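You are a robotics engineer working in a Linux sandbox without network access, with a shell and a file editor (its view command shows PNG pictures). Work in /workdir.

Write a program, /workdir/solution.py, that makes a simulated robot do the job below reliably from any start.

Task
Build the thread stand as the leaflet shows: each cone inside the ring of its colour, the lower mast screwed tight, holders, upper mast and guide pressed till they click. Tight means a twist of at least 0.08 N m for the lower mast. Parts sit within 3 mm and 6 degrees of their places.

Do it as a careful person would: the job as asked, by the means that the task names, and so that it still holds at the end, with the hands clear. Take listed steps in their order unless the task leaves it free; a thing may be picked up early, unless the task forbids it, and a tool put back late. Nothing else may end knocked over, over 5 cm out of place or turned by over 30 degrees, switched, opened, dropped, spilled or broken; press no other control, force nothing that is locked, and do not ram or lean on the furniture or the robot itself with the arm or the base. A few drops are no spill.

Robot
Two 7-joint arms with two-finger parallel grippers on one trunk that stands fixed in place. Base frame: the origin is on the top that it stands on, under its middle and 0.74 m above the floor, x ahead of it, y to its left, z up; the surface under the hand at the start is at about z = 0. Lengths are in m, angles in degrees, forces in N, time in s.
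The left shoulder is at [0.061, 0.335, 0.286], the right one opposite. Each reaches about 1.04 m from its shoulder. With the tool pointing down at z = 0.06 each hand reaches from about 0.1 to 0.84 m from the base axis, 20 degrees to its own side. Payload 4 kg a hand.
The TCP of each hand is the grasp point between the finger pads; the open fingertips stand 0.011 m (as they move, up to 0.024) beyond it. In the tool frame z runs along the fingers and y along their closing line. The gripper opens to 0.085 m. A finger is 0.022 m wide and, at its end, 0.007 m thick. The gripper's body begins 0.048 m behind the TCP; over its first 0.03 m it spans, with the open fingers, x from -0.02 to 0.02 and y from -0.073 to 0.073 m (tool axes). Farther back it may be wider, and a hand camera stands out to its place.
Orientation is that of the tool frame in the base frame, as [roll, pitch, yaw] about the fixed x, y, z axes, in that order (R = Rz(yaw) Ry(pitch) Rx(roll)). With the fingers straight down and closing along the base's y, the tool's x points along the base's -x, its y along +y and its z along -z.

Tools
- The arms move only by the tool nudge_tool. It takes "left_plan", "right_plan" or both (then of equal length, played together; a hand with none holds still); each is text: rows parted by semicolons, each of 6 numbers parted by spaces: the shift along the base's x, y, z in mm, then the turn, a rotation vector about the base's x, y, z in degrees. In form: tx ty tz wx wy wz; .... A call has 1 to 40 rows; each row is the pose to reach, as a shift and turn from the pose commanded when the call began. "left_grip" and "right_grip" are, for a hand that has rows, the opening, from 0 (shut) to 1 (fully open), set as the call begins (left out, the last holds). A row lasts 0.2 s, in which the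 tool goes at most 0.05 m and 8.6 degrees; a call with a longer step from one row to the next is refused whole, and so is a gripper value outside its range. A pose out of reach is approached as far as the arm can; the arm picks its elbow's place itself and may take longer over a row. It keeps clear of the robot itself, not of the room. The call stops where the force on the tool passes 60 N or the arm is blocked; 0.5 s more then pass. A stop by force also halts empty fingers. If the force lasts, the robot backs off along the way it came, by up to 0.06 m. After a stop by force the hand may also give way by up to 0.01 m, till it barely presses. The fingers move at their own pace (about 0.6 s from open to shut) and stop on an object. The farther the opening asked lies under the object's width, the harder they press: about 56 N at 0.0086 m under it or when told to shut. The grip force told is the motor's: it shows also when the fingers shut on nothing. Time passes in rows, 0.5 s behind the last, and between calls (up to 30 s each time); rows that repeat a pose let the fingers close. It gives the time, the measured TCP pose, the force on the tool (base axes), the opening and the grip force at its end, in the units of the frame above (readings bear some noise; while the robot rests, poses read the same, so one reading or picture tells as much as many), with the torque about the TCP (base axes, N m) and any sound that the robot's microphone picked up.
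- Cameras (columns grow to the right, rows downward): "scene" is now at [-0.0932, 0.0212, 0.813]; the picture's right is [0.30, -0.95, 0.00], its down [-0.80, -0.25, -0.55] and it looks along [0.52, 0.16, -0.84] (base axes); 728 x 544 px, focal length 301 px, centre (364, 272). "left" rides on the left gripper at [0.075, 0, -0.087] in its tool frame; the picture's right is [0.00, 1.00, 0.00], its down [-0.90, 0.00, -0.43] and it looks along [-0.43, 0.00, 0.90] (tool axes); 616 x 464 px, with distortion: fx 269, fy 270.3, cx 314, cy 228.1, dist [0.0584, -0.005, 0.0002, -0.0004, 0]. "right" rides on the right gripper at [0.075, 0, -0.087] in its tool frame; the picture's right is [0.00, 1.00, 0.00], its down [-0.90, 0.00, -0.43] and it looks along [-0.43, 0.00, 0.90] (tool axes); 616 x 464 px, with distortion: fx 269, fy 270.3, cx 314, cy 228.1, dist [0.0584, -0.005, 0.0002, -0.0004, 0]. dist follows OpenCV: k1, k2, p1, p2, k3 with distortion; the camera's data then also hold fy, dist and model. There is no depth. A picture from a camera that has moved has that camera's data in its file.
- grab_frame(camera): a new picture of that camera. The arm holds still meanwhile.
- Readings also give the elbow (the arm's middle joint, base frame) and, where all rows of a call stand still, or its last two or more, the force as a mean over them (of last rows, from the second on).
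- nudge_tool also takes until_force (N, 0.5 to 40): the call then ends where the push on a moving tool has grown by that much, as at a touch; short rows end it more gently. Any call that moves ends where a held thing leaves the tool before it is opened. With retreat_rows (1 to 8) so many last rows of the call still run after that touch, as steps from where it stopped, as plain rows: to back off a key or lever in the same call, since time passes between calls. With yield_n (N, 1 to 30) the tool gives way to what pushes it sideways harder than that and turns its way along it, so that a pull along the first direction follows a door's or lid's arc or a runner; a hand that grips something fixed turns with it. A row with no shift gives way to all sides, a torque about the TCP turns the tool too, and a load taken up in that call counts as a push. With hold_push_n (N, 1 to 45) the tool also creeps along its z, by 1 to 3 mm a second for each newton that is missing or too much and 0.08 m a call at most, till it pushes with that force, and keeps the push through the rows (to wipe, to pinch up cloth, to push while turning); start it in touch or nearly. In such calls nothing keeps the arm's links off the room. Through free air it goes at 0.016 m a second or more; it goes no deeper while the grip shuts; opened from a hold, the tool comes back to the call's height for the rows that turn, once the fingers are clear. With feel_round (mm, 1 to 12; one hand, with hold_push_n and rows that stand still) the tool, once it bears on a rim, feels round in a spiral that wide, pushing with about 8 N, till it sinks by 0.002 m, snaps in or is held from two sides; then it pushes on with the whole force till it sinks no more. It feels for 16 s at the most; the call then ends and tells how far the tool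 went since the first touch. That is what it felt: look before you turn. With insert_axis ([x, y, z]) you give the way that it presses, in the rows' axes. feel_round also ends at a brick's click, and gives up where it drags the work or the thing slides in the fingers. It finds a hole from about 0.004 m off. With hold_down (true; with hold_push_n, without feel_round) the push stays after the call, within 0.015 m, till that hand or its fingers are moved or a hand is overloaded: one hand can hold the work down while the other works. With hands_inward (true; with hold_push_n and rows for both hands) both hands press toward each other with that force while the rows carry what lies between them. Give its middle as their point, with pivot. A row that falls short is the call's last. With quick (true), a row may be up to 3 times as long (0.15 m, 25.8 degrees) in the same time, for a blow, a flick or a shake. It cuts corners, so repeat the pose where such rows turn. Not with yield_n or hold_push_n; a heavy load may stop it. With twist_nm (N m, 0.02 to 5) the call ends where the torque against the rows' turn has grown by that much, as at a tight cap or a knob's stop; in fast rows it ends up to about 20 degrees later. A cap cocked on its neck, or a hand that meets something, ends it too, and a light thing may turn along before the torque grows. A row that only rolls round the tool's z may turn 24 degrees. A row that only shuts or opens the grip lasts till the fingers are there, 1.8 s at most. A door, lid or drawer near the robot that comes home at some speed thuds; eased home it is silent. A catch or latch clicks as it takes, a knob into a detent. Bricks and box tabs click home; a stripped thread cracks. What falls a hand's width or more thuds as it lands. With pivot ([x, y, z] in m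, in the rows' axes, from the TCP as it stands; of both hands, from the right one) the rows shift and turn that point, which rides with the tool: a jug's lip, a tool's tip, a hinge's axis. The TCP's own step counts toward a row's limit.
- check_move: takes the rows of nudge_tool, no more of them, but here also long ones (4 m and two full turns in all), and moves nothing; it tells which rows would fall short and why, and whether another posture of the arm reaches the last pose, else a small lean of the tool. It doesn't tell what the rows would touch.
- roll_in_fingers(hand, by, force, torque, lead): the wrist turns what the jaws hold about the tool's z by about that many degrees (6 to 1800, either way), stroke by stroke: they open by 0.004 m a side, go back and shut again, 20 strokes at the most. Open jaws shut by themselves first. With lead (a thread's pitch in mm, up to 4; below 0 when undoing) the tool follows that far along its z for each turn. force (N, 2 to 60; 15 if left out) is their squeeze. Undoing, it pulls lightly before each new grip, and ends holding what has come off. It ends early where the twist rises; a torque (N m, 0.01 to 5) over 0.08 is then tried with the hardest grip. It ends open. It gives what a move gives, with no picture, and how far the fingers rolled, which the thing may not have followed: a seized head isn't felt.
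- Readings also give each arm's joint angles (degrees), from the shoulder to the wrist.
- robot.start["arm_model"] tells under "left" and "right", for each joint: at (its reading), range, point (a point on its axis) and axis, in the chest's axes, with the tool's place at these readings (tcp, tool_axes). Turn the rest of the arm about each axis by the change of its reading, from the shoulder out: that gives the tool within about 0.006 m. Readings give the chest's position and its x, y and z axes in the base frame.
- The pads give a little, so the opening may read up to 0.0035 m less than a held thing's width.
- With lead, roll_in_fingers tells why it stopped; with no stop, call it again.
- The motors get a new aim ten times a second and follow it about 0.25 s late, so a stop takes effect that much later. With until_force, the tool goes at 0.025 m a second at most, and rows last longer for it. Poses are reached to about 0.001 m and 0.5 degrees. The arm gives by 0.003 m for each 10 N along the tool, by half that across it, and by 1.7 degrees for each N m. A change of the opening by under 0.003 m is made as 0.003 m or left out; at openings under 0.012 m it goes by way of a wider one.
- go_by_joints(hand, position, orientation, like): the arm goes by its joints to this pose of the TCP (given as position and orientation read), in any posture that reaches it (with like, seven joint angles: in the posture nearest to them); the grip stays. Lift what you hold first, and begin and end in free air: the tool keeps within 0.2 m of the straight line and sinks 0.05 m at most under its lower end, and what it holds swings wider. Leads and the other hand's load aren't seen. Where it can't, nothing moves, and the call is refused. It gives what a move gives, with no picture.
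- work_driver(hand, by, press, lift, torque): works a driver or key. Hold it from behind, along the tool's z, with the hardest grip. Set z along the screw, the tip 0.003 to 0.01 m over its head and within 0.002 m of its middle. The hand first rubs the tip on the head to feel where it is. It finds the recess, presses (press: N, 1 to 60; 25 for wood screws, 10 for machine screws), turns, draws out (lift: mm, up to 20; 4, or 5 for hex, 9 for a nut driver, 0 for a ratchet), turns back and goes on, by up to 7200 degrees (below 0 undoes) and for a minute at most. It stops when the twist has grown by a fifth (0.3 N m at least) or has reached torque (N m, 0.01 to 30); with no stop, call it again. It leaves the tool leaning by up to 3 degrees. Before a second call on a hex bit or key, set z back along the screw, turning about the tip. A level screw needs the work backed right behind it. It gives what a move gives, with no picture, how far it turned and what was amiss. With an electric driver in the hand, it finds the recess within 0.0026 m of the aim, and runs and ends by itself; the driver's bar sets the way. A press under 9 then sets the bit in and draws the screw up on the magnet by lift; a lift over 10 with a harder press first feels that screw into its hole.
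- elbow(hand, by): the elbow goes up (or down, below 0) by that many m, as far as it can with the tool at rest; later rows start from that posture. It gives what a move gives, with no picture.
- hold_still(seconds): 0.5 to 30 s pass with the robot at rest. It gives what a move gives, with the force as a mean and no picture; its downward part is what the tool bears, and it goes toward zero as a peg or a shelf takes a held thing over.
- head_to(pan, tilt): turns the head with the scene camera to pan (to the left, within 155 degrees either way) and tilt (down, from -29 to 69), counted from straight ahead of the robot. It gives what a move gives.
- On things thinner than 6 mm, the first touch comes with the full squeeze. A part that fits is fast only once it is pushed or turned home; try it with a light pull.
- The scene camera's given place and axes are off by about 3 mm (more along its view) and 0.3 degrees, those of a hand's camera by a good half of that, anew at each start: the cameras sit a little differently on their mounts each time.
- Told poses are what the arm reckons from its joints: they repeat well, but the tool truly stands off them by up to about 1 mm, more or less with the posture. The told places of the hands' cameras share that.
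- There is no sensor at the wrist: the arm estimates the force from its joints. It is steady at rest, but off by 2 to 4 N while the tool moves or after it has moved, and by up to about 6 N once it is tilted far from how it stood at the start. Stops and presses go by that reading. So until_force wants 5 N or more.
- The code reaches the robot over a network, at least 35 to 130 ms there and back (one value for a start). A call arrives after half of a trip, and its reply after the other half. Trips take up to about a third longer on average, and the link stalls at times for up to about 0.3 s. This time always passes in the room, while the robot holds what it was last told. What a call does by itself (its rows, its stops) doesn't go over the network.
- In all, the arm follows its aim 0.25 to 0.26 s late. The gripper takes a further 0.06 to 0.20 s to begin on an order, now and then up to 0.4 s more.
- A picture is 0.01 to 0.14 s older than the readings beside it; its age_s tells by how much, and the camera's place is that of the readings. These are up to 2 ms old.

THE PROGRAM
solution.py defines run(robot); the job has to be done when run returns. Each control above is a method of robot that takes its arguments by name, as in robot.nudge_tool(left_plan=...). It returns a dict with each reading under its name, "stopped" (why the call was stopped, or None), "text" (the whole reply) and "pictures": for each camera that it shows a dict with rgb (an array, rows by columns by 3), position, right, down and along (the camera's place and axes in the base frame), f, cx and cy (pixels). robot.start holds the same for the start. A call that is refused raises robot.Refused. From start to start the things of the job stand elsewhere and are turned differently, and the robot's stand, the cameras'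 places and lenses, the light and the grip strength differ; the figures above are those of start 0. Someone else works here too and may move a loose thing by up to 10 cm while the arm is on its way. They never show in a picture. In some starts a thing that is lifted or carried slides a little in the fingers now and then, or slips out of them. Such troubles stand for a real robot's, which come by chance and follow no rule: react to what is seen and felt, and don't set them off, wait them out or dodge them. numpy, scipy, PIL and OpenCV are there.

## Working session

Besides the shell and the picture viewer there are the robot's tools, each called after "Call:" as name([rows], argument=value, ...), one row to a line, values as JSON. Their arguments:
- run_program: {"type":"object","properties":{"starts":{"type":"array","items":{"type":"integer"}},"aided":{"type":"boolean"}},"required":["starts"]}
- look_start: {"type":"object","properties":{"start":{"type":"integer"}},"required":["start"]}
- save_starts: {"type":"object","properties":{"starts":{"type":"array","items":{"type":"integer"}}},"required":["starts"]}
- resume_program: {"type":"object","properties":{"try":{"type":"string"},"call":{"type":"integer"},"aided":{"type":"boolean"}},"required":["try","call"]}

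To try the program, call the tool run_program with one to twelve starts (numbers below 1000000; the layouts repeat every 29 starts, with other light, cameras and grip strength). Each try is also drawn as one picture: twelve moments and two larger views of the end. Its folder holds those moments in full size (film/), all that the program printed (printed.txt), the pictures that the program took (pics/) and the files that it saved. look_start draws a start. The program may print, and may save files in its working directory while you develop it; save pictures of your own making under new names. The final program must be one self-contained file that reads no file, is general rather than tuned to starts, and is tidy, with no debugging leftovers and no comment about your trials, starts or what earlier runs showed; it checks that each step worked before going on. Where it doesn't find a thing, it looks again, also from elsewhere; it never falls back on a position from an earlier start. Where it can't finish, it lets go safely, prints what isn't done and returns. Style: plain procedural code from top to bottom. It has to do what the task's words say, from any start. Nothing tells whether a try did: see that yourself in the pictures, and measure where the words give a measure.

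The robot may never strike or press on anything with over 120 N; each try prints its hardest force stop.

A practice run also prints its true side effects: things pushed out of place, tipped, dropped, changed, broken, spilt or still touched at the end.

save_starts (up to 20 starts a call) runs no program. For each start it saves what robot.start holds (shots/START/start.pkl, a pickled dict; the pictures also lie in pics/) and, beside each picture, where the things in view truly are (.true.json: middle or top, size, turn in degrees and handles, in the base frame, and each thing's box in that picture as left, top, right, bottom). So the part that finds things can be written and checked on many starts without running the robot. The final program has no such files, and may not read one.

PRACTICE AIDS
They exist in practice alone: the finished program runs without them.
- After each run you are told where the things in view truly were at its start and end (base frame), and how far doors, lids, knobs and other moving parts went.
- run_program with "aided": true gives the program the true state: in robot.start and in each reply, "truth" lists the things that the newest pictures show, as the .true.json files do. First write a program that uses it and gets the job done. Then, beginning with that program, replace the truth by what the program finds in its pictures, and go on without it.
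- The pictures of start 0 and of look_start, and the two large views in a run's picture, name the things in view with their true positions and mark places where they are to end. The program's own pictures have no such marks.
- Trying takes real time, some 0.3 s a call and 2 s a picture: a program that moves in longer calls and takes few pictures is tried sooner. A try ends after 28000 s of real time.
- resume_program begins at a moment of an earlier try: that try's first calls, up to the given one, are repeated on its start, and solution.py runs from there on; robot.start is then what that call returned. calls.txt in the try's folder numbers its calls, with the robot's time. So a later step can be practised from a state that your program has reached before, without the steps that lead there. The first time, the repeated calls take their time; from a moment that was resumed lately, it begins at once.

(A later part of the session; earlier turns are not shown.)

```bash
cd /workdir; cat src/d4_fallen.py; cat src/d2_fit.py
```

```text
# ---------------------------------------------------------------- finding a part that has fallen or leans

VOXEL, SEARCH_REACH, PART_REACH = 0.0025, 14, 29


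def unexplained(view, things):
    """The pixels of a view in which neither these things nor the base's markings account for an edge."""
    known, base, round_about = np.zeros(view["open"].shape, np.uint8), S["base"], heading(np.arange(0, 360, 10))
    fill_rods(known, view, rods_of(base)[:1], 0.003)
    fill_hull(known, view, base["foot"] + BASE_TOP * UP + (BASE_RADIUS - 0.004) * round_about, 0)
    for k in range(3):
        fill_hull(known, view, spindle(base, k) + (RING_OUTER + 0.002) * round_about)
        fill_hull(known, view, spindle(base, k) + (RING_INNER - 0.003) * round_about, 0)
    rods = rods_of(base)[1:] + [rod for thing in things if thing is not base for rod in rods_of(thing)]
    fill_rods(known, view, rods, 0.002)
    return view["open"] * (1 - cv2.dilate(known, disk(1)))


def strange_spots(views):
    """Where the views agree on edges that nothing known accounts for, the plainest near the last loss first."""
    grid = plan_grid(S["base"]["foot"], 0.6)
    views = [{**view, "new": unexplained(view, S["things"]),
              "class": {"edge": ramp(np.linalg.norm(view["edges"], axis=-1), 0.4, 0.8)}}
             for view in views]
    score = np.max([cv2.GaussianBlur(layer(views, grid, level, ["edge"], "new", 0.7)["edge"], (0, 0), 6)
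                    for level in (0.01, 0.03, 0.06)], 0)
    score -= 0.5 * np.linalg.norm((grid - S.get("held last at", S["base"]["foot"]))[..., :2], axis=-1)
    spots = [grid[cell].astype(float) for cell in peaks(score, 40, 0.04)]
    return [{"kind": "spot", "foot": spot + 0.02 * UP, "axis": UP} for spot in spots]


def may_be_there(thing):
    """Whether a part could have come to rest where this one is thought to be."""
    middle = middle_of(thing)[None]
    return (leaflet_gap(middle * [1, 1, 0])[0] > 0.005 and rod_gap(middle, fixed_rods())[0] > 0.012
            and beyond_table(middle)[0] < 0.15 and middle[0, 2] < (0.2 if floor_under(middle[0], 0.02) else 0.07))


def clearance(points, things):
    rods = [rod for thing in things if thing["kind"] != "block" for rod in rods_of(thing)]
    return np.minimum(rod_gap(points, rods, 0.01), points[..., 2])


def edge_volumes(views, centre, others):
    """For each view and eight directions in it, how strong an unexplained edge shows at each voxel round a point:
    from 150 for none to 250, and 0 inside the table or a known thing."""
    side = VOXEL * np.arange(-SEARCH_REACH - PART_REACH, SEARCH_REACH + PART_REACH + 1, dtype=np.float32)
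    voxels, volumes = lattice(side, side, side) + centre.astype(np.float32), []
    free = clearance(voxels, others) > -0.003
    for view in views:
        (u, v, _), new = project(view, voxels), unexplained(view, others)
        volumes.append([])
        for angle in range(0, 360, 45):
            response = np.maximum(view["edges"] @ np.float32(heading(angle)[:2]), 0) ** 2 * new
            response = np.maximum(cv2.GaussianBlur(cv2.dilate(response, disk(1)), (0, 0), 1.5), 0.25 * (1 - new))
            strength = free * (175 + 100 * sample(response - 0.25, u, v))
            volumes[-1].append(strength.astype(np.uint8).reshape([len(side)] * 3))
    return volumes


def attitudes(sort, centre):
    """The part with its middle at a point, turned every way in which it could be found there."""
    count = 700 if length_of(sort["kind"]) > 0.05 else 300
    heights = 1 - (2 * np.arange(count) + 1) / count
    axes = np.sqrt(1 - heights ** 2)[:, None] * heading(137.5 * np.arange(count)) + heights[:, None] * UP
    yaws = {"holder": (0, 20, 40), "guide": range(0, 120, 12)}.get(sort["kind"], (0,))
    return [{**sort, "foot": centre - axis * length_of(sort["kind"]) / 2, "axis": axis, "yaw": float(yaw)}
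            for axis in axes for yaw in yaws]


def edge_tally(thing, views, others):
    """How many more of the thing's edges the views bear out than chance would; less if it is sunk in something."""
    rims = np.vstack([circle(radius, height, 0.01)[0] for radius, height in PROFILE[thing["kind"]]])
    sunk = -clearance(thing["foot"] + rims @ axes_of(thing).T, others).min()
    matches, counts = np.array([edge_match(thing, view, others) for view in views]).T
    return (matches - 0.35 - 40 * max(sunk - 0.002, 0)) @ counts


def fit_freely(thing, views, others):
    """Fits a part that may lean any way."""
    x, y, z = axes_of(thing).T
    freedoms = freedoms_of((x, 0.002), (y, 0.002), (z, 0.002), (x, 4), (y, 4),
                           *[(z, 6)] * (thing["kind"] in ("holder", "guide")))
    thing = slide(thing, views, freedoms, lattice(*[np.linspace(-1, 1, 3)] * len(freedoms)), others)
    return refine(refine(thing, views, freedoms, others), views, freedoms, others)


def find_fallen(sort, spot, views, others):
    """The likeliest place of a part that rests anyhow within a few centimetres of a spot."""
    centre, size = np.r_[spot[:2], max(spot[2], VOXEL * SEARCH_REACH)], 2 * SEARCH_REACH + 1
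    volumes, trials = edge_volumes(views, centre, others), []
    for thing in attitudes(sort, centre):
        total = np.zeros([size] * 3, np.float32)
        for view, volume in zip(views, volumes):
            points, _, normals = outline(thing, view)
            keep = slice(None, None, len(points) // 70 + 1)
            cells = np.round((points[keep] - centre) / VOXEL).astype(int) + PART_REACH
            ways = np.round(2 * bearing(normals[keep]) / 45).astype(int) % 8
            found = np.zeros([size] * 3, np.uint16)
            for way, (i, j, k) in zip(ways, cells):
                found += volume[way][i:i + size, j:j + size, k:k + size]
            total += (found - np.float32(175 * len(cells))) / np.sqrt(len(cells) + 1)
        step = VOXEL * (np.array(np.unravel_index(total.argmax(), total.shape)) - SEARCH_REACH)
        trials.append((total.max(), {**thing, "foot": thing["foot"] + step}))
    picked = []
    for _, thing in sorted(trials, key=lambda trial: -trial[0]):
        if len(picked) < 16 and sum(thing["axis"] @ other["axis"] > 0.94 for other in picked) < 4:
            picked.append(thing)
    for count in (3, 1):
        picked += [fit_freely(thing, views, others) for thing in picked]
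        picked = sorted(picked, key=lambda thing: -edge_tally(thing, views, others))[:count]
    thing = {**picked[0], "likeness": likeness(picked[0], views, 3, others) - 0.03}
    return {**thing, "askew": True} if tilt_of(thing) > TRUE_TO else {**thing, "axis": UP}


# ---------------------------------------------------------------- fitting the parts' shapes to pictures

def shifted(thing, step):
    """The thing shifted by step[:3] and turned about its middle by the rotation vector step[3:]."""
    turn, arm = turn_matrix(step[3:]), thing["axis"] * length_of(thing["kind"]) / 2
    mark, _, axis = (turn @ axes_of(thing)).T
    return {**thing, "foot": thing["foot"] + step[:3] + arm - turn @ arm, "axis": axis, "yaw": yaw_of(axis, mark)}


def circle(radius, height, pitch, centre=(0.0, 0.0)):
    angles = np.linspace(0, 360, int(max(8, 6.28 * radius / pitch)), endpoint=False)
    return radius * heading(angles) + [*centre, height], heading(angles + 90)


def line(a, b, pitch):
    a, b = np.asarray(a, float), np.asarray(b, float)
    count = int(max(1, np.linalg.norm(b - a) / pitch))
    return a + (np.arange(count)[:, None] + 0.5) / count * (b - a), np.tile(unit(b - a), (count, 1))


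def turned_edges(profile, eye, pitch, mirrored=None):
    """The rims of a turned shape and its sides as they show from the eye. A bright rod that lies
    mirrors the table on its flanks, so it seems to end where it mirrors the level direction."""
    edges = [circle(radius, height, pitch) for radius, height in profile]
    for (r0, h0), (r1, h1) in zip(profile[:-1], profile[1:]):
        grazing = (r0 + (eye[2] - h0) * (r1 - r0) / (h1 - h0)) / (np.hypot(*eye[:2]) + 1e-9) if h1 > h0 else 1
        for side in (-1, 1) if abs(grazing) < 1 else ():
            out = heading(bearing(eye) + side * np.degrees(np.arccos(grazing)))
            if mirrored is not None and r0 < 0.01:
                out = unit(heading(bearing(eye)) + side * mirrored)
            edges.append(line(r0 * out + h0 * UP, r1 * out + h1 * UP, pitch))
    return edges


def within(kind, points):
    """Which of these points, in the part's own axes, lie in its material."""
    if kind == "block":
        return np.all(abs(points - BLOCK_SIZE * UP / 2) < BLOCK_SIZE / 2 - 0.0002, -1)
    radius, height = np.hypot(points[..., 0], points[..., 1]), points[..., 2]
    solid = (height > 0.0002) & (height < length_of(kind) - 0.0002) & (radius < radius_at(kind, height) - 0.0003)
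    if kind in BORE:
        radii, heights = np.array(BORE[kind][::-1]).T
        solid &= radius > np.interp(height + 0.0002, heights, radii) + 0.0003
    if kind == "holder":
        solid &= (radius < 0.0077) | (height < 0.0025) | (radius * np.radians(abs(wrap(bearing(points), 60))) < 0.0007)
    return solid


def leaflet_edges(eye, pitch):
    """The rims of a leaflet's plate and board, less what the board hides."""
    half, (front, _, _, top) = EASEL[1]
    a, b, c, d, e, f = (np.array([side * half, *corner]) for corner in (front, top, (-front[0], 0.002))
                        for side in (-1, 1))
    rims = [line(start, end, pitch) for start, end in ((a, b), (c, d), (e, f), (a, c), (b, d), (a, e), (b, f))]
    points, directions = (np.vstack(column) for column in zip(*rims))
    normal = np.cross(b - a, c - a)
    share = (a - points) @ normal / ((eye - points) @ normal)
    crossing = points + share[:, None] * (eye - points)
    hidden = (share > 0.01) & (abs(crossing[:, 0]) < half) & (crossing[:, 2] < top[1])
    return points[~hidden], directions[~hidden]


def own_edges(kind, eye, pitch, lying):
    """Points on the edges of a part that show from the eye, and their directions, in the part's own axes."""
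    if kind == "leaflet":
        return leaflet_edges(eye, 4 * pitch)
    if kind == "base":
        edges = [circle(radius, BASE_TOP, 2 * pitch, RING_CIRCLE * heading(120 * k)[:2])
                 for k in range(3) for radius in (RING_INNER, RING_OUTER)]
    elif kind == "block":
        corners = BLOCK_SIZE / 2 * [(1, 1, 0), (-1, 1, 0), (-1, -1, 0), (1, -1, 0)]
        edges = [line(corners[k - 1] + h * UP, corners[k] + h * UP, pitch) for k in range(4)
                 for h in (0, BLOCK_SIZE[2])]
    elif kind == "holder":
        edges = [circle(0.0205, 0.001, pitch), circle(0.0032, 0.040, pitch / 2)]
        rib = PROFILE[kind][1:] + [(0.008, 0.040)]
        for angle in range(0, 360, 60):
            for side in (-1, 1):
                corners = [r * heading(angle) + 0.0009 * side * heading(angle + 90) + h * UP for r, h in rib]
                edges += [line(a, b, pitch) for a, b in zip(corners[:-1], corners[1:])]
            edges.append(line(*(0.008 * heading(angle + turn) + 0.040 * UP for turn in (12, 48)), pitch))
    else:
        edges = turned_edges(PROFILE[kind], eye, pitch, heading(0) if lying and kind == "lower" else None)
        edges += [circle(radius, height, pitch) for radius, height in BORE.get(kind, [])[:3]]
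    for angle in range(0, 360, 120) if kind == "guide" else ():
        out = heading(angle)
        beside = 0.0015 * unit(np.cross(out, eye - 0.03 * out))
        edges += [line(0.014 * out + ARM_HEIGHT * UP + side * beside,
                       0.053 * out + ARM_HEIGHT * UP + side * beside, 2 * pitch)
                  for side in (-1, 1)]
        edges += [circle(radius, ARM_HEIGHT, 2 * pitch, RING_CIRCLE * out[:2]) for radius in (0.004, 0.0068)]
    points, directions = (np.vstack(column) for column in zip(*edges))
    if kind == "base":
        return points, directions
    reach = np.r_[0.0005:0.012:0.001, 0.012:0.1:0.003]
    hidden = within(kind, points[:, None] + reach[:, None] * unit(eye - points)[:, None]).any(1)
    return points[~hidden], directions[~hidden]


def outline(thing, view, others=()):
    """The thing's edges that the view can show: points, their pixels and the edges' normals in the picture."""
    axes = axes_of(thing)
    eye = (view["position"] - thing["foot"]) @ axes
    points, directions = own_edges(thing["kind"], eye, max(0.001, 1.6 * np.linalg.norm(eye) / view["f"]),
                                   abs(axes[2, 2]) < 0.7)
    points, directions = thing["foot"] + points @ axes.T, directions @ axes.T
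    at = pixels(view, points)
    along = unit(pixels(view, points + 0.0005 * directions) - at)
    normals = np.column_stack([-along[:, 1], along[:, 0]])
    shown = np.minimum(*(sample(view["open"], *(at + side * normals).T) for side in (-2, 2))) > 0.99
    rods = [rod for other in others for rod in rods_of(other)]
    if rods and shown.any():
        reach = np.r_[0.005:0.03:0.003, 0.03:0.2:0.005][:, None]
        sight = points[shown, None] + reach * unit(view["position"] - points[shown])[:, None]
        shown[shown] = rod_gap(sight, rods, 0.002).min(1) > 0.0008
    return points[shown], at[shown], normals[shown]


def edge_response(view, at, normals):
    doubled = np.stack([normals[:, 0] ** 2 - normals[:, 1] ** 2, 2 * normals[:, 0] * normals[:, 1]], -1)
    return (sample(view["edges"], at[..., 0], at[..., 1]) * doubled).sum(-1)


def motion(thing, view, points, freedoms):
    """How these points of the thing move in the picture with each freedom: points by 2 by freedoms."""
    middle, at = middle_of(thing), pixels(view, points)
    return np.stack([(pixels(view, points + 0.02 * (f[:3] + np.cross(np.radians(f[3:]), points - middle))) - at) / 0.02
                     for f in freedoms], -1)


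def slide(thing, views, freedoms, steps, others=()):
    """The thing moved along its freedoms, by one of these steps, to where its edges match the views best."""
    total = np.zeros(len(steps))
    for view in views:
        points, at, normals = outline(thing, view, others)
        if len(points):
            keep = slice(None, None, len(points) // 250 + 1)
            moved = at[keep] + np.einsum("pif,sf->spi", motion(thing, view, points[keep], freedoms), steps)
            total += edge_response(view, moved, normals[keep]).sum(1)
    return shifted(thing, steps[total.argmax()] @ freedoms)


def edge_offsets(view, at, normals, span):
    """How far along each normal the nearest strong edge lies, and its weight."""
    t = np.arange(-span - 1, span + 1.01, 0.5)
    tone = sample(view["tone"], at[:, :1] + t * normals[:, :1], at[:, 1:] + t * normals[:, 1:])
    slope, t = np.linalg.norm(tone[:, 2:] - tone[:, :-2], axis=-1), t[1:-1]
    before, here, after = slope[:, :-2], slope[:, 1:-1], slope[:, 2:]
    worth = here * (here >= before) * (here > after) * np.exp(-(t[1:-1] / span) ** 2)
    rows, best = np.arange(len(at)), worth.argmax(1)
    before, here, after = before[rows, best], here[rows, best], after[rows, best]
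    offsets = t[1:-1][best] + 0.25 * (before - after) / np.minimum(before - 2 * here + after, -1e-6)
    found = worth[rows, best] > 0
    offsets = np.where(found, offsets, 0)
    return offsets, found * np.maximum(edge_response(view, at + offsets[:, None] * normals, normals), 0) ** 2


def refine(thing, views, freedoms, others=()):
    """Fits the thing to the edges near its outline. Each freedom is a step of about the likely error."""
    gone = np.zeros(len(freedoms))
    for span in (2.5, 2.0, 1.5, 1.5):
        normal, right = np.eye(len(freedoms)), -gone
        for view in views:
            points, at, normals = outline(thing, view, others)
            if len(points):
                offsets, weights = edge_offsets(view, at, normals, span)
                weights = 0.5 * weights / (1 + (offsets / (0.5 * span)) ** 2)
                rows = np.einsum("pif,pi->pf", motion(thing, view, points, freedoms), normals)
                normal, right = normal + rows.T @ (weights[:, None] * rows), right + rows.T @ (weights * offsets)
        step = np.linalg.solve(normal, right)
        thing, gone = shifted(thing, step @ freedoms), gone + step
    return thing


def edge_match(thing, view, others=()):
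    """How well the view bears the thing's edges out, from 0 to 1, and how many edge points it shows."""
    points, at, normals = outline(thing, view, others)
    if len(points) < 10:
        return 0.0, 0
    offsets, weights = edge_offsets(view, at, normals, 1.5)
    return float(np.mean(np.sqrt(weights) * (abs(offsets) < 1.3))), len(points)


def freedoms_of(*steps):
    """Freedoms from pairs of a direction and a size: metres of shift if under 0.1, else degrees of turn."""
    return np.array([np.r_[size * np.asarray(way), 0, 0, 0] if size < 0.1 else np.r_[0, 0, 0, size * np.asarray(way)]
                     for way, size in steps])


def fit_on_table(thing, views, others=(), reach=0.006, height=0.0001):
    """Fits a thing that rests as it did, from up to `reach` away."""
    kind, near = thing["kind"], np.linspace(-1, 1, 2 * int(reach / 0.0008) + 1)
    steps = [((1, 0, 0), reach), ((0, 1, 0), reach)]
    marked = kind in ("base", "block", "guide", "holder") or not upright(thing)
    if marked:
        steps.append((UP, 8 if kind in ("holder", "guide") else 5))
    thing = slide(thing, views, freedoms_of(*steps), lattice(near, near, *[np.linspace(-1, 1, 7)] * marked), others)
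    steps.append((UP, height if upright(thing) else 0.0006))
    if thing.get("askew"):
        steps.append((np.cross(UP, heading(bearing(thing["axis"]))), 1))
    return refine(thing, views, freedoms_of(*steps), others)
```

```bash
cd /workdir; cat src/d3_find.py; ls runs/033_start2927/pics | head -80; cat runs/032_start2927/printed.txt; ls runs/032_start2927
```

```text
# ---------------------------------------------------------------- finding things

PLAN_CELL = 0.0025
MATERIALS = ("dark", "pale", "grey", "teal", "wood") + COLOURS
# For each kind its material, and the levels at which to look for it when it stands.
LOOKS = {"cup": ("dark", (0.008,)), "holder": ("pale", (0.018, 0.03)), "cone": (None, (0.03, 0.05, 0.075)),
         "upper": ("teal", (0.03, 0.05, 0.07)), "guide": ("teal", (0.018,)), "lower": ("grey", (0.008, 0.018, 0.085)),
         "block": ("wood", (0.008,))}


def material_of(thing):
    return thing.get("colour") or LOOKS[thing["kind"]][0]


def mark_bulk(view):
    """Tells bare table from big things such as leaflets and arms, which may hide parts."""
    scale = view["f"] / view["position"][2]
    bare = (view["class"]["table"] + view["class"]["mat"] * view["open"] > 0.5).astype(np.uint8)
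    bare = cv2.morphologyEx(cv2.medianBlur(bare, 3), cv2.MORPH_OPEN, disk(1))
    labels, sizes = cv2.connectedComponentsWithStats(bare, connectivity=4)[1:3]
    view["bare"] = (bare > 0) & (sizes[labels, cv2.CC_STAT_AREA] > (0.12 * scale) ** 2)
    rest = (~view["bare"] & (view["open"] > 0)).astype(np.uint8)
    core = cv2.distanceTransform(rest, cv2.DIST_L2, 3) > 0.045 * scale
    view["bulk"] = cv2.distanceTransform((~core).astype(np.uint8), cv2.DIST_L2, 3) < 0.045 * scale
    view["plain"] = view["open"] * ~view["bulk"]


def plan_grid(centre, half):
    steps = np.arange(-half, half, PLAN_CELL, dtype=np.float32)
    return np.stack(np.meshgrid(np.float32(centre[0]) + steps, np.float32(centre[1]) + steps, [np.float32(0)],
                                indexing="ij"), -1)[:, :, 0]


def layer(views, grid, height, names, mask, blank=0.02):
    """What the views show, on the mean, of each material on a level plane.
    So many `blank` views that show nothing count with them."""
    total, weight = np.zeros((*grid.shape[:2], len(names)), np.float32), np.float32(blank)
    for view in views:
        u, v, depth = project(view, grid + np.float32(height) * UP.astype(np.float32))
        share = cv2.remap(view[mask], u, v, cv2.INTER_LINEAR) * (0.4 / np.maximum(depth, 0.3)) ** 2 * (depth > 0.05)
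        images = np.stack([view["class"][name] for name in names], -1, dtype=np.float32)
        total += share[..., None] * cv2.remap(images, u, v, cv2.INTER_LINEAR).reshape(total.shape)
        weight = weight + share
    return dict(zip(names, (total / weight[..., None]).transpose(2, 0, 1).copy()))


def contrast(image, gap, inside, outside, share=0.8):
    """The image's mean where a shape's gap lies in one range, less its mean where it lies in another."""
    inner, outer = (((gap >= low) & (gap <= high)).astype(np.float32) for low, high in (inside, outside))
    return cv2.filter2D(image, -1, inner / inner.sum() - share * outer / outer.sum())


def peaks(score, count, apart):
    """The cells of the highest local maxima."""
    cells = np.argwhere((score == ndimage.maximum_filter(score, int(2 * apart / PLAN_CELL) + 1)) & (score > 0.08))
    return [tuple(cell) for cell in cells[np.argsort(-score[tuple(cells.T)])][:count]]


def find_base(views, centre, half):
    """The base by its three rings, or None."""
    grid = plan_grid(centre, half)
    colours = layer(views, grid, BASE_TOP, ("warm", "sallow"), "open")
    gap = np.linalg.norm(plan_grid((0, 0), 0.0525)[1:, 1:], axis=-1)
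    rings = [ramp(contrast(image, gap, (RING_INNER, RING_OUTER), (RING_OUTER + 0.003, 0.047), 1.0), 0, 0.3) ** (1 / 3)
             for image in (colours["warm"], -colours["sallow"], colours["sallow"])]
    score, yaws = np.zeros(grid.shape[:2], np.float32), np.zeros(grid.shape[:2])
    for yaw in range(0, 360, 4):
        shifts = np.round(RING_CIRCLE * heading(yaw + 120 * np.arange(3))[:, :2] / PLAN_CELL).astype(int)
        trial = np.prod([np.roll(ring, -shift, (0, 1)) for ring, shift in zip(rings, shifts)], 0)
        yaws[trial > score] = yaw
        score = np.maximum(score, trial)
    best, found = 0.45, None
    for cell in peaks(score, 5, 0.03):
        base = {"kind": "base", "foot": grid[cell].astype(float), "axis": UP, "yaw": yaws[cell]}
        base = fit_on_table(base, views, built_parts(base))
        worth = min(base_match(base, views), 2 * score[cell])
        if worth > best:
            best, found = worth, base
    return found


def base_match(base, views):
    matches = np.array([edge_match(base, view, built_parts(base)) for view in views])
    return float(matches[:, 0] @ matches[:, 1] / (matches[:, 1].sum() + 20))


def calibrate(views):
    """Finds how each camera sits on its mount, and the base's place, from the rings in all views.
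    Each view may also stand a little off its told place."""
    base, seen = S["base"], []
    for view in views:
        fitted = fit_on_table(base, [view], reach=0.012)
        points, at, normals = outline(fitted, view)
        if len(points) > 50 and edge_match(fitted, view)[0] > 0.6:
            offsets, weights = edge_offsets(view, at, normals, 1.5)
            seen.append((view, (points - fitted["foot"]) @ axes_of(fitted), at + offsets[:, None] * normals, normals,
                         np.sqrt(weights * 200 / len(points))))

    def misfit(x):
        mounts = x[3:21].reshape(3, 6) * [0.0012, 0.0012, 0.002, 0.15, 0.15, 0.15]
        S["mount"].update({camera: mount * (1 if camera in HANDS else 1.8) for camera, mount in zip(CAMERAS, mounts)})
        moved, errors = shifted(base, np.r_[0.001 * x[:2], 0, 0, 0, x[2]]), [0.01 * x[:3], x[3:]]
        for (view, points, found, normals, weights), off in zip(seen, 0.0005 * x[21:].reshape(-1, 3)):
            aim_camera(view)
            expected = pixels(view, moved["foot"] + off + points @ axes_of(moved).T)
            errors.append(weights * ((expected - found) * normals).sum(1))
        return np.concatenate(errors)

    x = least_squares(misfit, np.zeros(21 + 3 * len(seen)), loss="soft_l1", f_scale=2.0, max_nfev=15).x
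    misfit(x)
    base.update(shifted(base, np.r_[0.001 * x[:2], 0, 0, 0, x[2]]))
    for view in views:
        aim_camera(view)


def body_share(thing, view, image):
    """The mean of an image over what the view shows of the thing's body."""
    kind, axes = thing["kind"], axes_of(thing)
    if kind == "block":
        local = lattice(np.linspace(-0.045, 0.045, 10), [-0.014, 0, 0.014], [BLOCK_SIZE[2]])
    else:
        heights = np.linspace(0.15, 0.6 if kind == "cone" else 0.9, 8) * length_of(kind)
        local = np.vstack([0.45 * radius_at(kind, h) * heading(np.arange(0, 360, 60) + 3000 * h) + h * UP
                           for h in heights])
    at = pixels(view, thing["foot"] + local @ axes.T).T
    shown = sample(view["open"], *at)
    return float(shown @ sample(image.astype(np.float32), *at) / (shown.sum() + 1))


def likeness(thing, views, count, others=()):
    """How well the views that show the thing best bear it out, by edges and by colour."""
    scores = []
    for view in views:
        match, points = edge_match(thing, view, others)
        mirrors = thing["kind"] == "lower" and upright(thing)
        colour = 1 if mirrors else body_share(thing, view, view["class"][material_of(thing)])
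        scores.append(match * min(1, 0.25 + colour) * min(1, points / 50))
    return sum(sorted(scores)[-count:]) / count


def guesses(wanted, lying, layers, grid, free):
    """Rough places of a kind of thing, from the shapes that its material makes on the level planes."""
    kind, material, offsets = wanted["kind"], material_of(wanted), plan_grid((0, 0), 0.075)[1:, 1:]
    if kind == "block" or lying:
        turns, scores = np.arange(0, 180 if kind == "block" else 360, 10), []
        for turn in turns:
            along, aside = offsets @ heading(turn), abs(offsets @ heading(turn + 90))
            if kind == "block":
                gap, level = np.maximum(abs(along) - BLOCK_SIZE[0] / 2, aside - BLOCK_SIZE[1] / 2), 0.008
            else:
                gap = np.maximum(abs(along) - length_of(kind) / 2, aside - radius_at(kind, along + length_of(kind) / 2))
                level = 0.008 if radius_at(kind, 0.004) < 0.015 else 0.018
            scores.append(contrast(layers[level][material], gap, (-1, -0.002), (0.003, 0.012)))
        scores = np.array(scores)
        found = [(grid[cell].astype(float), float(turns[scores[(slice(None), *cell)].argmax()]))
                 for cell in peaks(scores.max(0) * free, 6, 0.02)]
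        if kind == "block":
            return [{**wanted, "foot": middle, "axis": UP, "yaw": turn} for middle, turn in found]
        return [laid_down(wanted, middle, turn + flip) for middle, turn in found for flip in (0, 180)]
    score = np.mean([contrast(layers[level][material], np.linalg.norm(offsets, axis=-1) - radius_at(kind, level),
                              (-1, -0.25 * radius_at(kind, level)), (0.007, 0.016)) for level in LOOKS[kind][1]], 0)
    turns = {"holder": (0, 15, 30, 45), "guide": range(0, 120, 15)}.get(kind, (0,))
    return [{**wanted, "foot": grid[cell] + height * UP, "axis": UP, "yaw": float(turn)}
            for cell in peaks(score * free, 8 if kind in ("cup", "holder", "lower") else 3, 0.015)
            for turn in turns for height in ((0, BLOCK_SIZE[2]) if kind == "upper" else (0,))]


def views_on(thing, views):
    """The views that show a thing from nearest and most plainly: the close ones alone, if there are two."""
    middle = middle_of(thing)
    probes = middle + lattice([-0.02, 0, 0.02], [-0.02, 0, 0.02], [0.0])
    mask = "open" if floor_under(middle, 0.03) else "plain"
    worth = [sample(view[mask], *pixels(view, probes).T).mean() ** 2 / np.linalg.norm(view["position"] - middle) ** 2
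             for view in views]
    least = 9 if sum(w > 9 for w in worth) >= 2 else 0.3
    return [views[k] for k in np.argsort(worth)[::-1][:5] if worth[k] > least], 2 if least == 9 else 3


def part_on_seat(sort, k, views):
    """The likeliest place of a part that is on this seat, home or not."""
    seat = seat_for(sort["kind"], k)
    kind = seat["kind"]
    others = [part for part in built_parts(S["base"]) if (part["kind"], part["place"]) != (kind, k)]
    part = {**sort, "foot": seat["foot"], "axis": UP, "yaw": seat["yaw"]}
    trials = []
    for turn in {"holder": range(0, 60, 6), "guide": range(-60, 60, 6)}.get(kind, [0]):
        for height in np.arange(0, seat["entry"] - 0.004, 0.008):
            trials.append(slide(shifted(part, np.r_[height * UP, turn * UP]), views, freedoms_of((UP, 0.001)),
                                lattice(np.arange(-3, 5)), others))
    for way, tilt in itertools.product(range(0, 360, 45), (5, 9)) if kind == "cone" else ():
        axis = turn_matrix(tilt * heading(way)) @ UP
        trials.append({**part, "foot": seat["foot"] + 0.004 * UP - 0.015 * axis * [1, 1, 0], "axis": axis})
    trials.sort(key=lambda trial: -sum(edge_match(trial, view, others)[0] for view in views))
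    plain = freedoms_of((UP, 0.002), (UP, 3), ((1, 0, 0), 0.0003), ((0, 1, 0), 0.0003))
    tilted = np.vstack([plain, freedoms_of(((1, 0, 0), 2), ((0, 1, 0), 2))])
    trials = [refine(trial, views, plain if trial["axis"][2] > 0.9999 else tilted, others) for trial in trials[:3]]
    part = max(trials, key=lambda trial: sum(edge_match(trial, view, others)[0] for view in views))
    return {**part, "place": k, "on": seat["on"], "threaded": kind not in ("cup", "cone") and in_line(part),
            "likeness": likeness(part, views, min(len(views), 2), others)}


def in_line(part):
    """Whether a part on its seat is turned as it must be: the guide's eyes belong over the spindles."""
    return part["kind"] != "guide" or abs(wrap(part["yaw"] - S["base"]["yaw"], 120)) < TRUE_TO


def is_home(part):
    """Whether a part found on a seat is down on it, upright, in line, and of the seat's colour."""
    seat = seat_of(S["base"], part["kind"], part["place"])
    down = part["foot"][2] - seat["foot"][2] < 0.0038
    return same_sort(part, seat) and down and tilt_of(part) < TRUE_TO and in_line(part)


def same_sort(a, b):
    return (a["kind"], a.get("colour")) == (b["kind"], b.get("colour"))


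def overlaps(thing, others):
    """Whether a thing would be inside another part, or stand sunk in the block."""
    parts, block = ([rod for other in others if (other["kind"] == "block") == which for rod in rods_of(other)]
                    for which in (False, True))
    sunk = upright(thing) and rod_gap(thing["foot"][None] + 0.006 * UP, block)[0] < -0.005
    return thing["kind"] != "block" and (sunk or rod_gap(middle_of(thing)[None], parts)[0] < 0.002)


def less(wanted, found):
    """The wanted things that are not among those found."""
    missing = list(wanted)
    for thing in found:
        missing.remove(next(sort for sort in missing if same_sort(sort, thing)))
    return missing


def sorts_among(things):
    return list({(thing["kind"], thing.get("colour")): thing for thing in things}.values())


def tried(guess, views):
    """A guess fitted to the views that show it best, with its likeness."""
    near, count = views_on(guess, views)
    thing = fit_on_table(guess, near[:4], reach=0.008 if guess["kind"] == "cone" else 0.005) if near else guess
    return {**thing, "likeness": likeness(thing, near, count)}


def find_things(views, wanted, known, trials):
    """As many of the wanted things as the views show, and the likeliest places of the others.
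    Some are known already, and some places have been tried."""
    grid = plan_grid(S["base"]["foot"], 0.6)
    layers = {level: layer(views, grid, level, MATERIALS, "plain")
              for level in {level for _, levels in LOOKS.values() for level in levels}}
    ground = np.max([sample(view["bare"].astype(np.float32), *project(view, grid)[:2]) for view in views], 0)
    out = np.linalg.norm(grid - S["base"]["foot"], axis=-1)
    free = ramp(cv2.blur(np.maximum(ground, out < BASE_RADIUS).astype(np.float32), (41, 41)), 0.15, 0.5) * (out > 0.02)
    found, missing, trials, built = list(known), less(wanted, known), list(trials), built_parts(S["base"])
    for lying in (False, True):
        for sort in sorts_among(missing):
            for flat in (False, True) if sort["kind"] == "lower" and not lying else (lying,):
                for guess in guesses(sort, flat, layers, grid, free) if not flat or sort["kind"] in LYING_GRIP else []:
                    trials.append(tried({**guess, "foot": guess["foot"] + floor_under(middle_of(guess)) * UP}, views))
        trials.sort(key=lambda thing: (thing["kind"] != "block", -thing["likeness"]))
        for thing in trials:
            if (any(same_sort(w, thing) for w in missing) and thing["likeness"] > (0.5 if "place" in thing else 0.4)
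                    and not overlaps(thing, found + built * ("place" not in thing))):
                found.append(thing)
                missing = less(wanted, found)
    doubts = []
    for thing in trials:
        sought = any(same_sort(w, thing) and w["kind"] != "block" for w in missing)
        if (sought and len(doubts) <= len(missing) and thing["likeness"] > 0.08
                and not overlaps(thing, found + built + doubts)):
            doubts.append(thing)
    return found, doubts


def find_leaflets(views):
    """The leaflets on their easels that are not yet known, from their footprints in the map and their edges."""
    offsets = lattice(*[CELL * np.arange(-27, 28)] * 2, [0]).reshape(55, 55, 3)
    bare, yaws = S["seen"][:, :, 0].astype(np.float32), np.arange(0, 180, 3)
    gaps = [np.maximum(abs(offsets @ heading(yaw)) - 0.21, abs(offsets @ heading(yaw + 90)) - 0.0965) for yaw in yaws]
    scores = np.array([contrast(bare, gap, (0.01, 0.025), (-1, 0.003), 8) for gap in gaps])
    found, near = [], np.linspace(-1, 1, 13)
    freedoms = freedoms_of(((1, 0, 0), 0.016), ((0, 1, 0), 0.016), (UP, 3))
    for cell in peaks(scores.max(0), 4, 0.03):
        foot, yaw = (GRID_LOW + CELL * np.r_[cell, 0]) * [1, 1, 0], yaws[scores[(slice(None), *cell)].argmax()]
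        nearest = views[:1] + sorted(views[1:], key=lambda view: np.linalg.norm((view["position"] - foot)[:2]))[:5]
        for flip in (0, 180):
            leaflet = {"kind": "leaflet", "foot": foot, "axis": UP, "yaw": float(yaw + flip)}
            leaflet = refine(slide(leaflet, nearest, freedoms, lattice(near, near, near[::2])), nearest, freedoms / 4)
            matches, counts = np.array([edge_match(leaflet, view) for view in nearest]).T
            found.append({**leaflet, "likeness": matches @ counts / (counts.sum() + 20)})
    found.sort(key=lambda leaflet: -leaflet["likeness"])
    return [leaflet for k, leaflet in enumerate(found) if leaflet["likeness"] > 0.4
            and all(np.linalg.norm(leaflet["foot"] - other["foot"]) > 0.19 for other in found[:k] + S["leaflets"])]


def map_room(views, anew):
    """Maps what else stands about: all below the tallest thing's height that no view has seen through."""
    sides = [np.float32(low) + CELL * np.arange(n, dtype=np.float32) for low, n in zip(GRID_LOW, GRID_SHAPE)]
    cells = lattice(*sides).reshape(*GRID_SHAPE, 3)
    rods = [rod for thing in S["things"] for rod in rods_of(thing)]
    if anew:
        S["seen"] = np.zeros(GRID_SHAPE, bool)
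    for view in views:
        known = np.zeros(view["bare"].shape, np.uint8)
        fill_rods(known, view, rods, 0.0055)
        clear = np.pad(view["bare"] | (known > 0) & (view["plain"] > 0), 1).astype(np.uint8)
        margin = cv2.distanceTransform(clear, cv2.DIST_L2, 3)[1:-1, 1:-1].copy()
        u, v, depth = project(view, cells)
        S["seen"] |= (sample(margin, u, v) * depth > 0.006 * view["f"]) & (depth > 0.03)
    rods += fixed_rods()
    S["seen"][:, :, 0] |= np.min([rod_gap(cells[:, :, 0] + height * UP, rods) for height in (0.0, 0.095)], 0) < 0.014
    if anew:
        S["leaflets"] += find_leaflets([view for view in views if view["position"][2] > HIGH])
        S["seen"][:, :, 0] |= leaflet_gap(cells[:, :, 0] * [1, 1, 0]) < 0.022
    occupied = ~S["seen"] & ~S["seen"][:, :, :1] & (cells[..., 2] < TALLEST)
    occupied &= ndimage.binary_opening(occupied.any(-1), np.ones((2, 2)))[..., None]
    S["room"] = CELL * (ndimage.distance_transform_edt(~occupied) - ndimage.distance_transform_edt(occupied))
    S["ground"] = CELL * (ndimage.distance_transform_edt(S["seen"][:, :, 0]) - 1)
000_left.json
000_left.png
000_right.json
000_right.png
000_scene.json
000_scene.png
009_scene.json
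009_scene.png
014_left.json
014_left.png
019_left.json
019_left.png
028_right.json
028_right.png
032_right.json
032_right.png
035_right.json
035_right.png
043_right.json
043_right.png
047_right.json
047_right.png
050_right.json
050_right.png
054_right.json
054_right.png
063_left.json
063_left.png
068_left.json
068_left.png
077_right.json
077_right.png
081_right.json
081_right.png
084_right.json
084_right.png
088_right.json
088_right.png
089_scene.json
089_scene.png
091_right.json
091_right.png
095_right.json
095_right.png
099_right.json
099_right.png
104_right.json
104_right.png
114_left.json
114_left.png
115_scene.json
115_scene.png
117_left.json
117_left.png
121_left.json
121_left.png
128_scene.json
128_scene.png
132_left.json
132_left.png
136_left.json
136_left.png
144_right.json
144_right.png
147_right.json
147_right.png
150_right.json
150_right.png
153_right.json
153_right.png
158_right.json
158_right.png
161_right.json
161_right.png
165_right.json
165_right.png
173_left.json
173_left.png
176_left.json
176_left.png
Trouble: the lower is no longer where it was
Trouble: the lower is no longer where it was
Trouble: the lower is not between the fingers
Trouble: the lower is no longer where it was
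Trouble: no lower is to be seen
Trouble: no lower is to be seen
Trouble: the fingers did not shut on the lower as they should
Not done: [('lower', 0), ('cup', 0), ('cup', 1), ('cup', 2), ('holder', 0), ('holder', 1), ('holder', 2), ('cone', 0), ('cone', 1), ('cone', 2), ('upper', 0), ('guide', 0)]
calls.txt
film.png
printed.txt
solution.py
```

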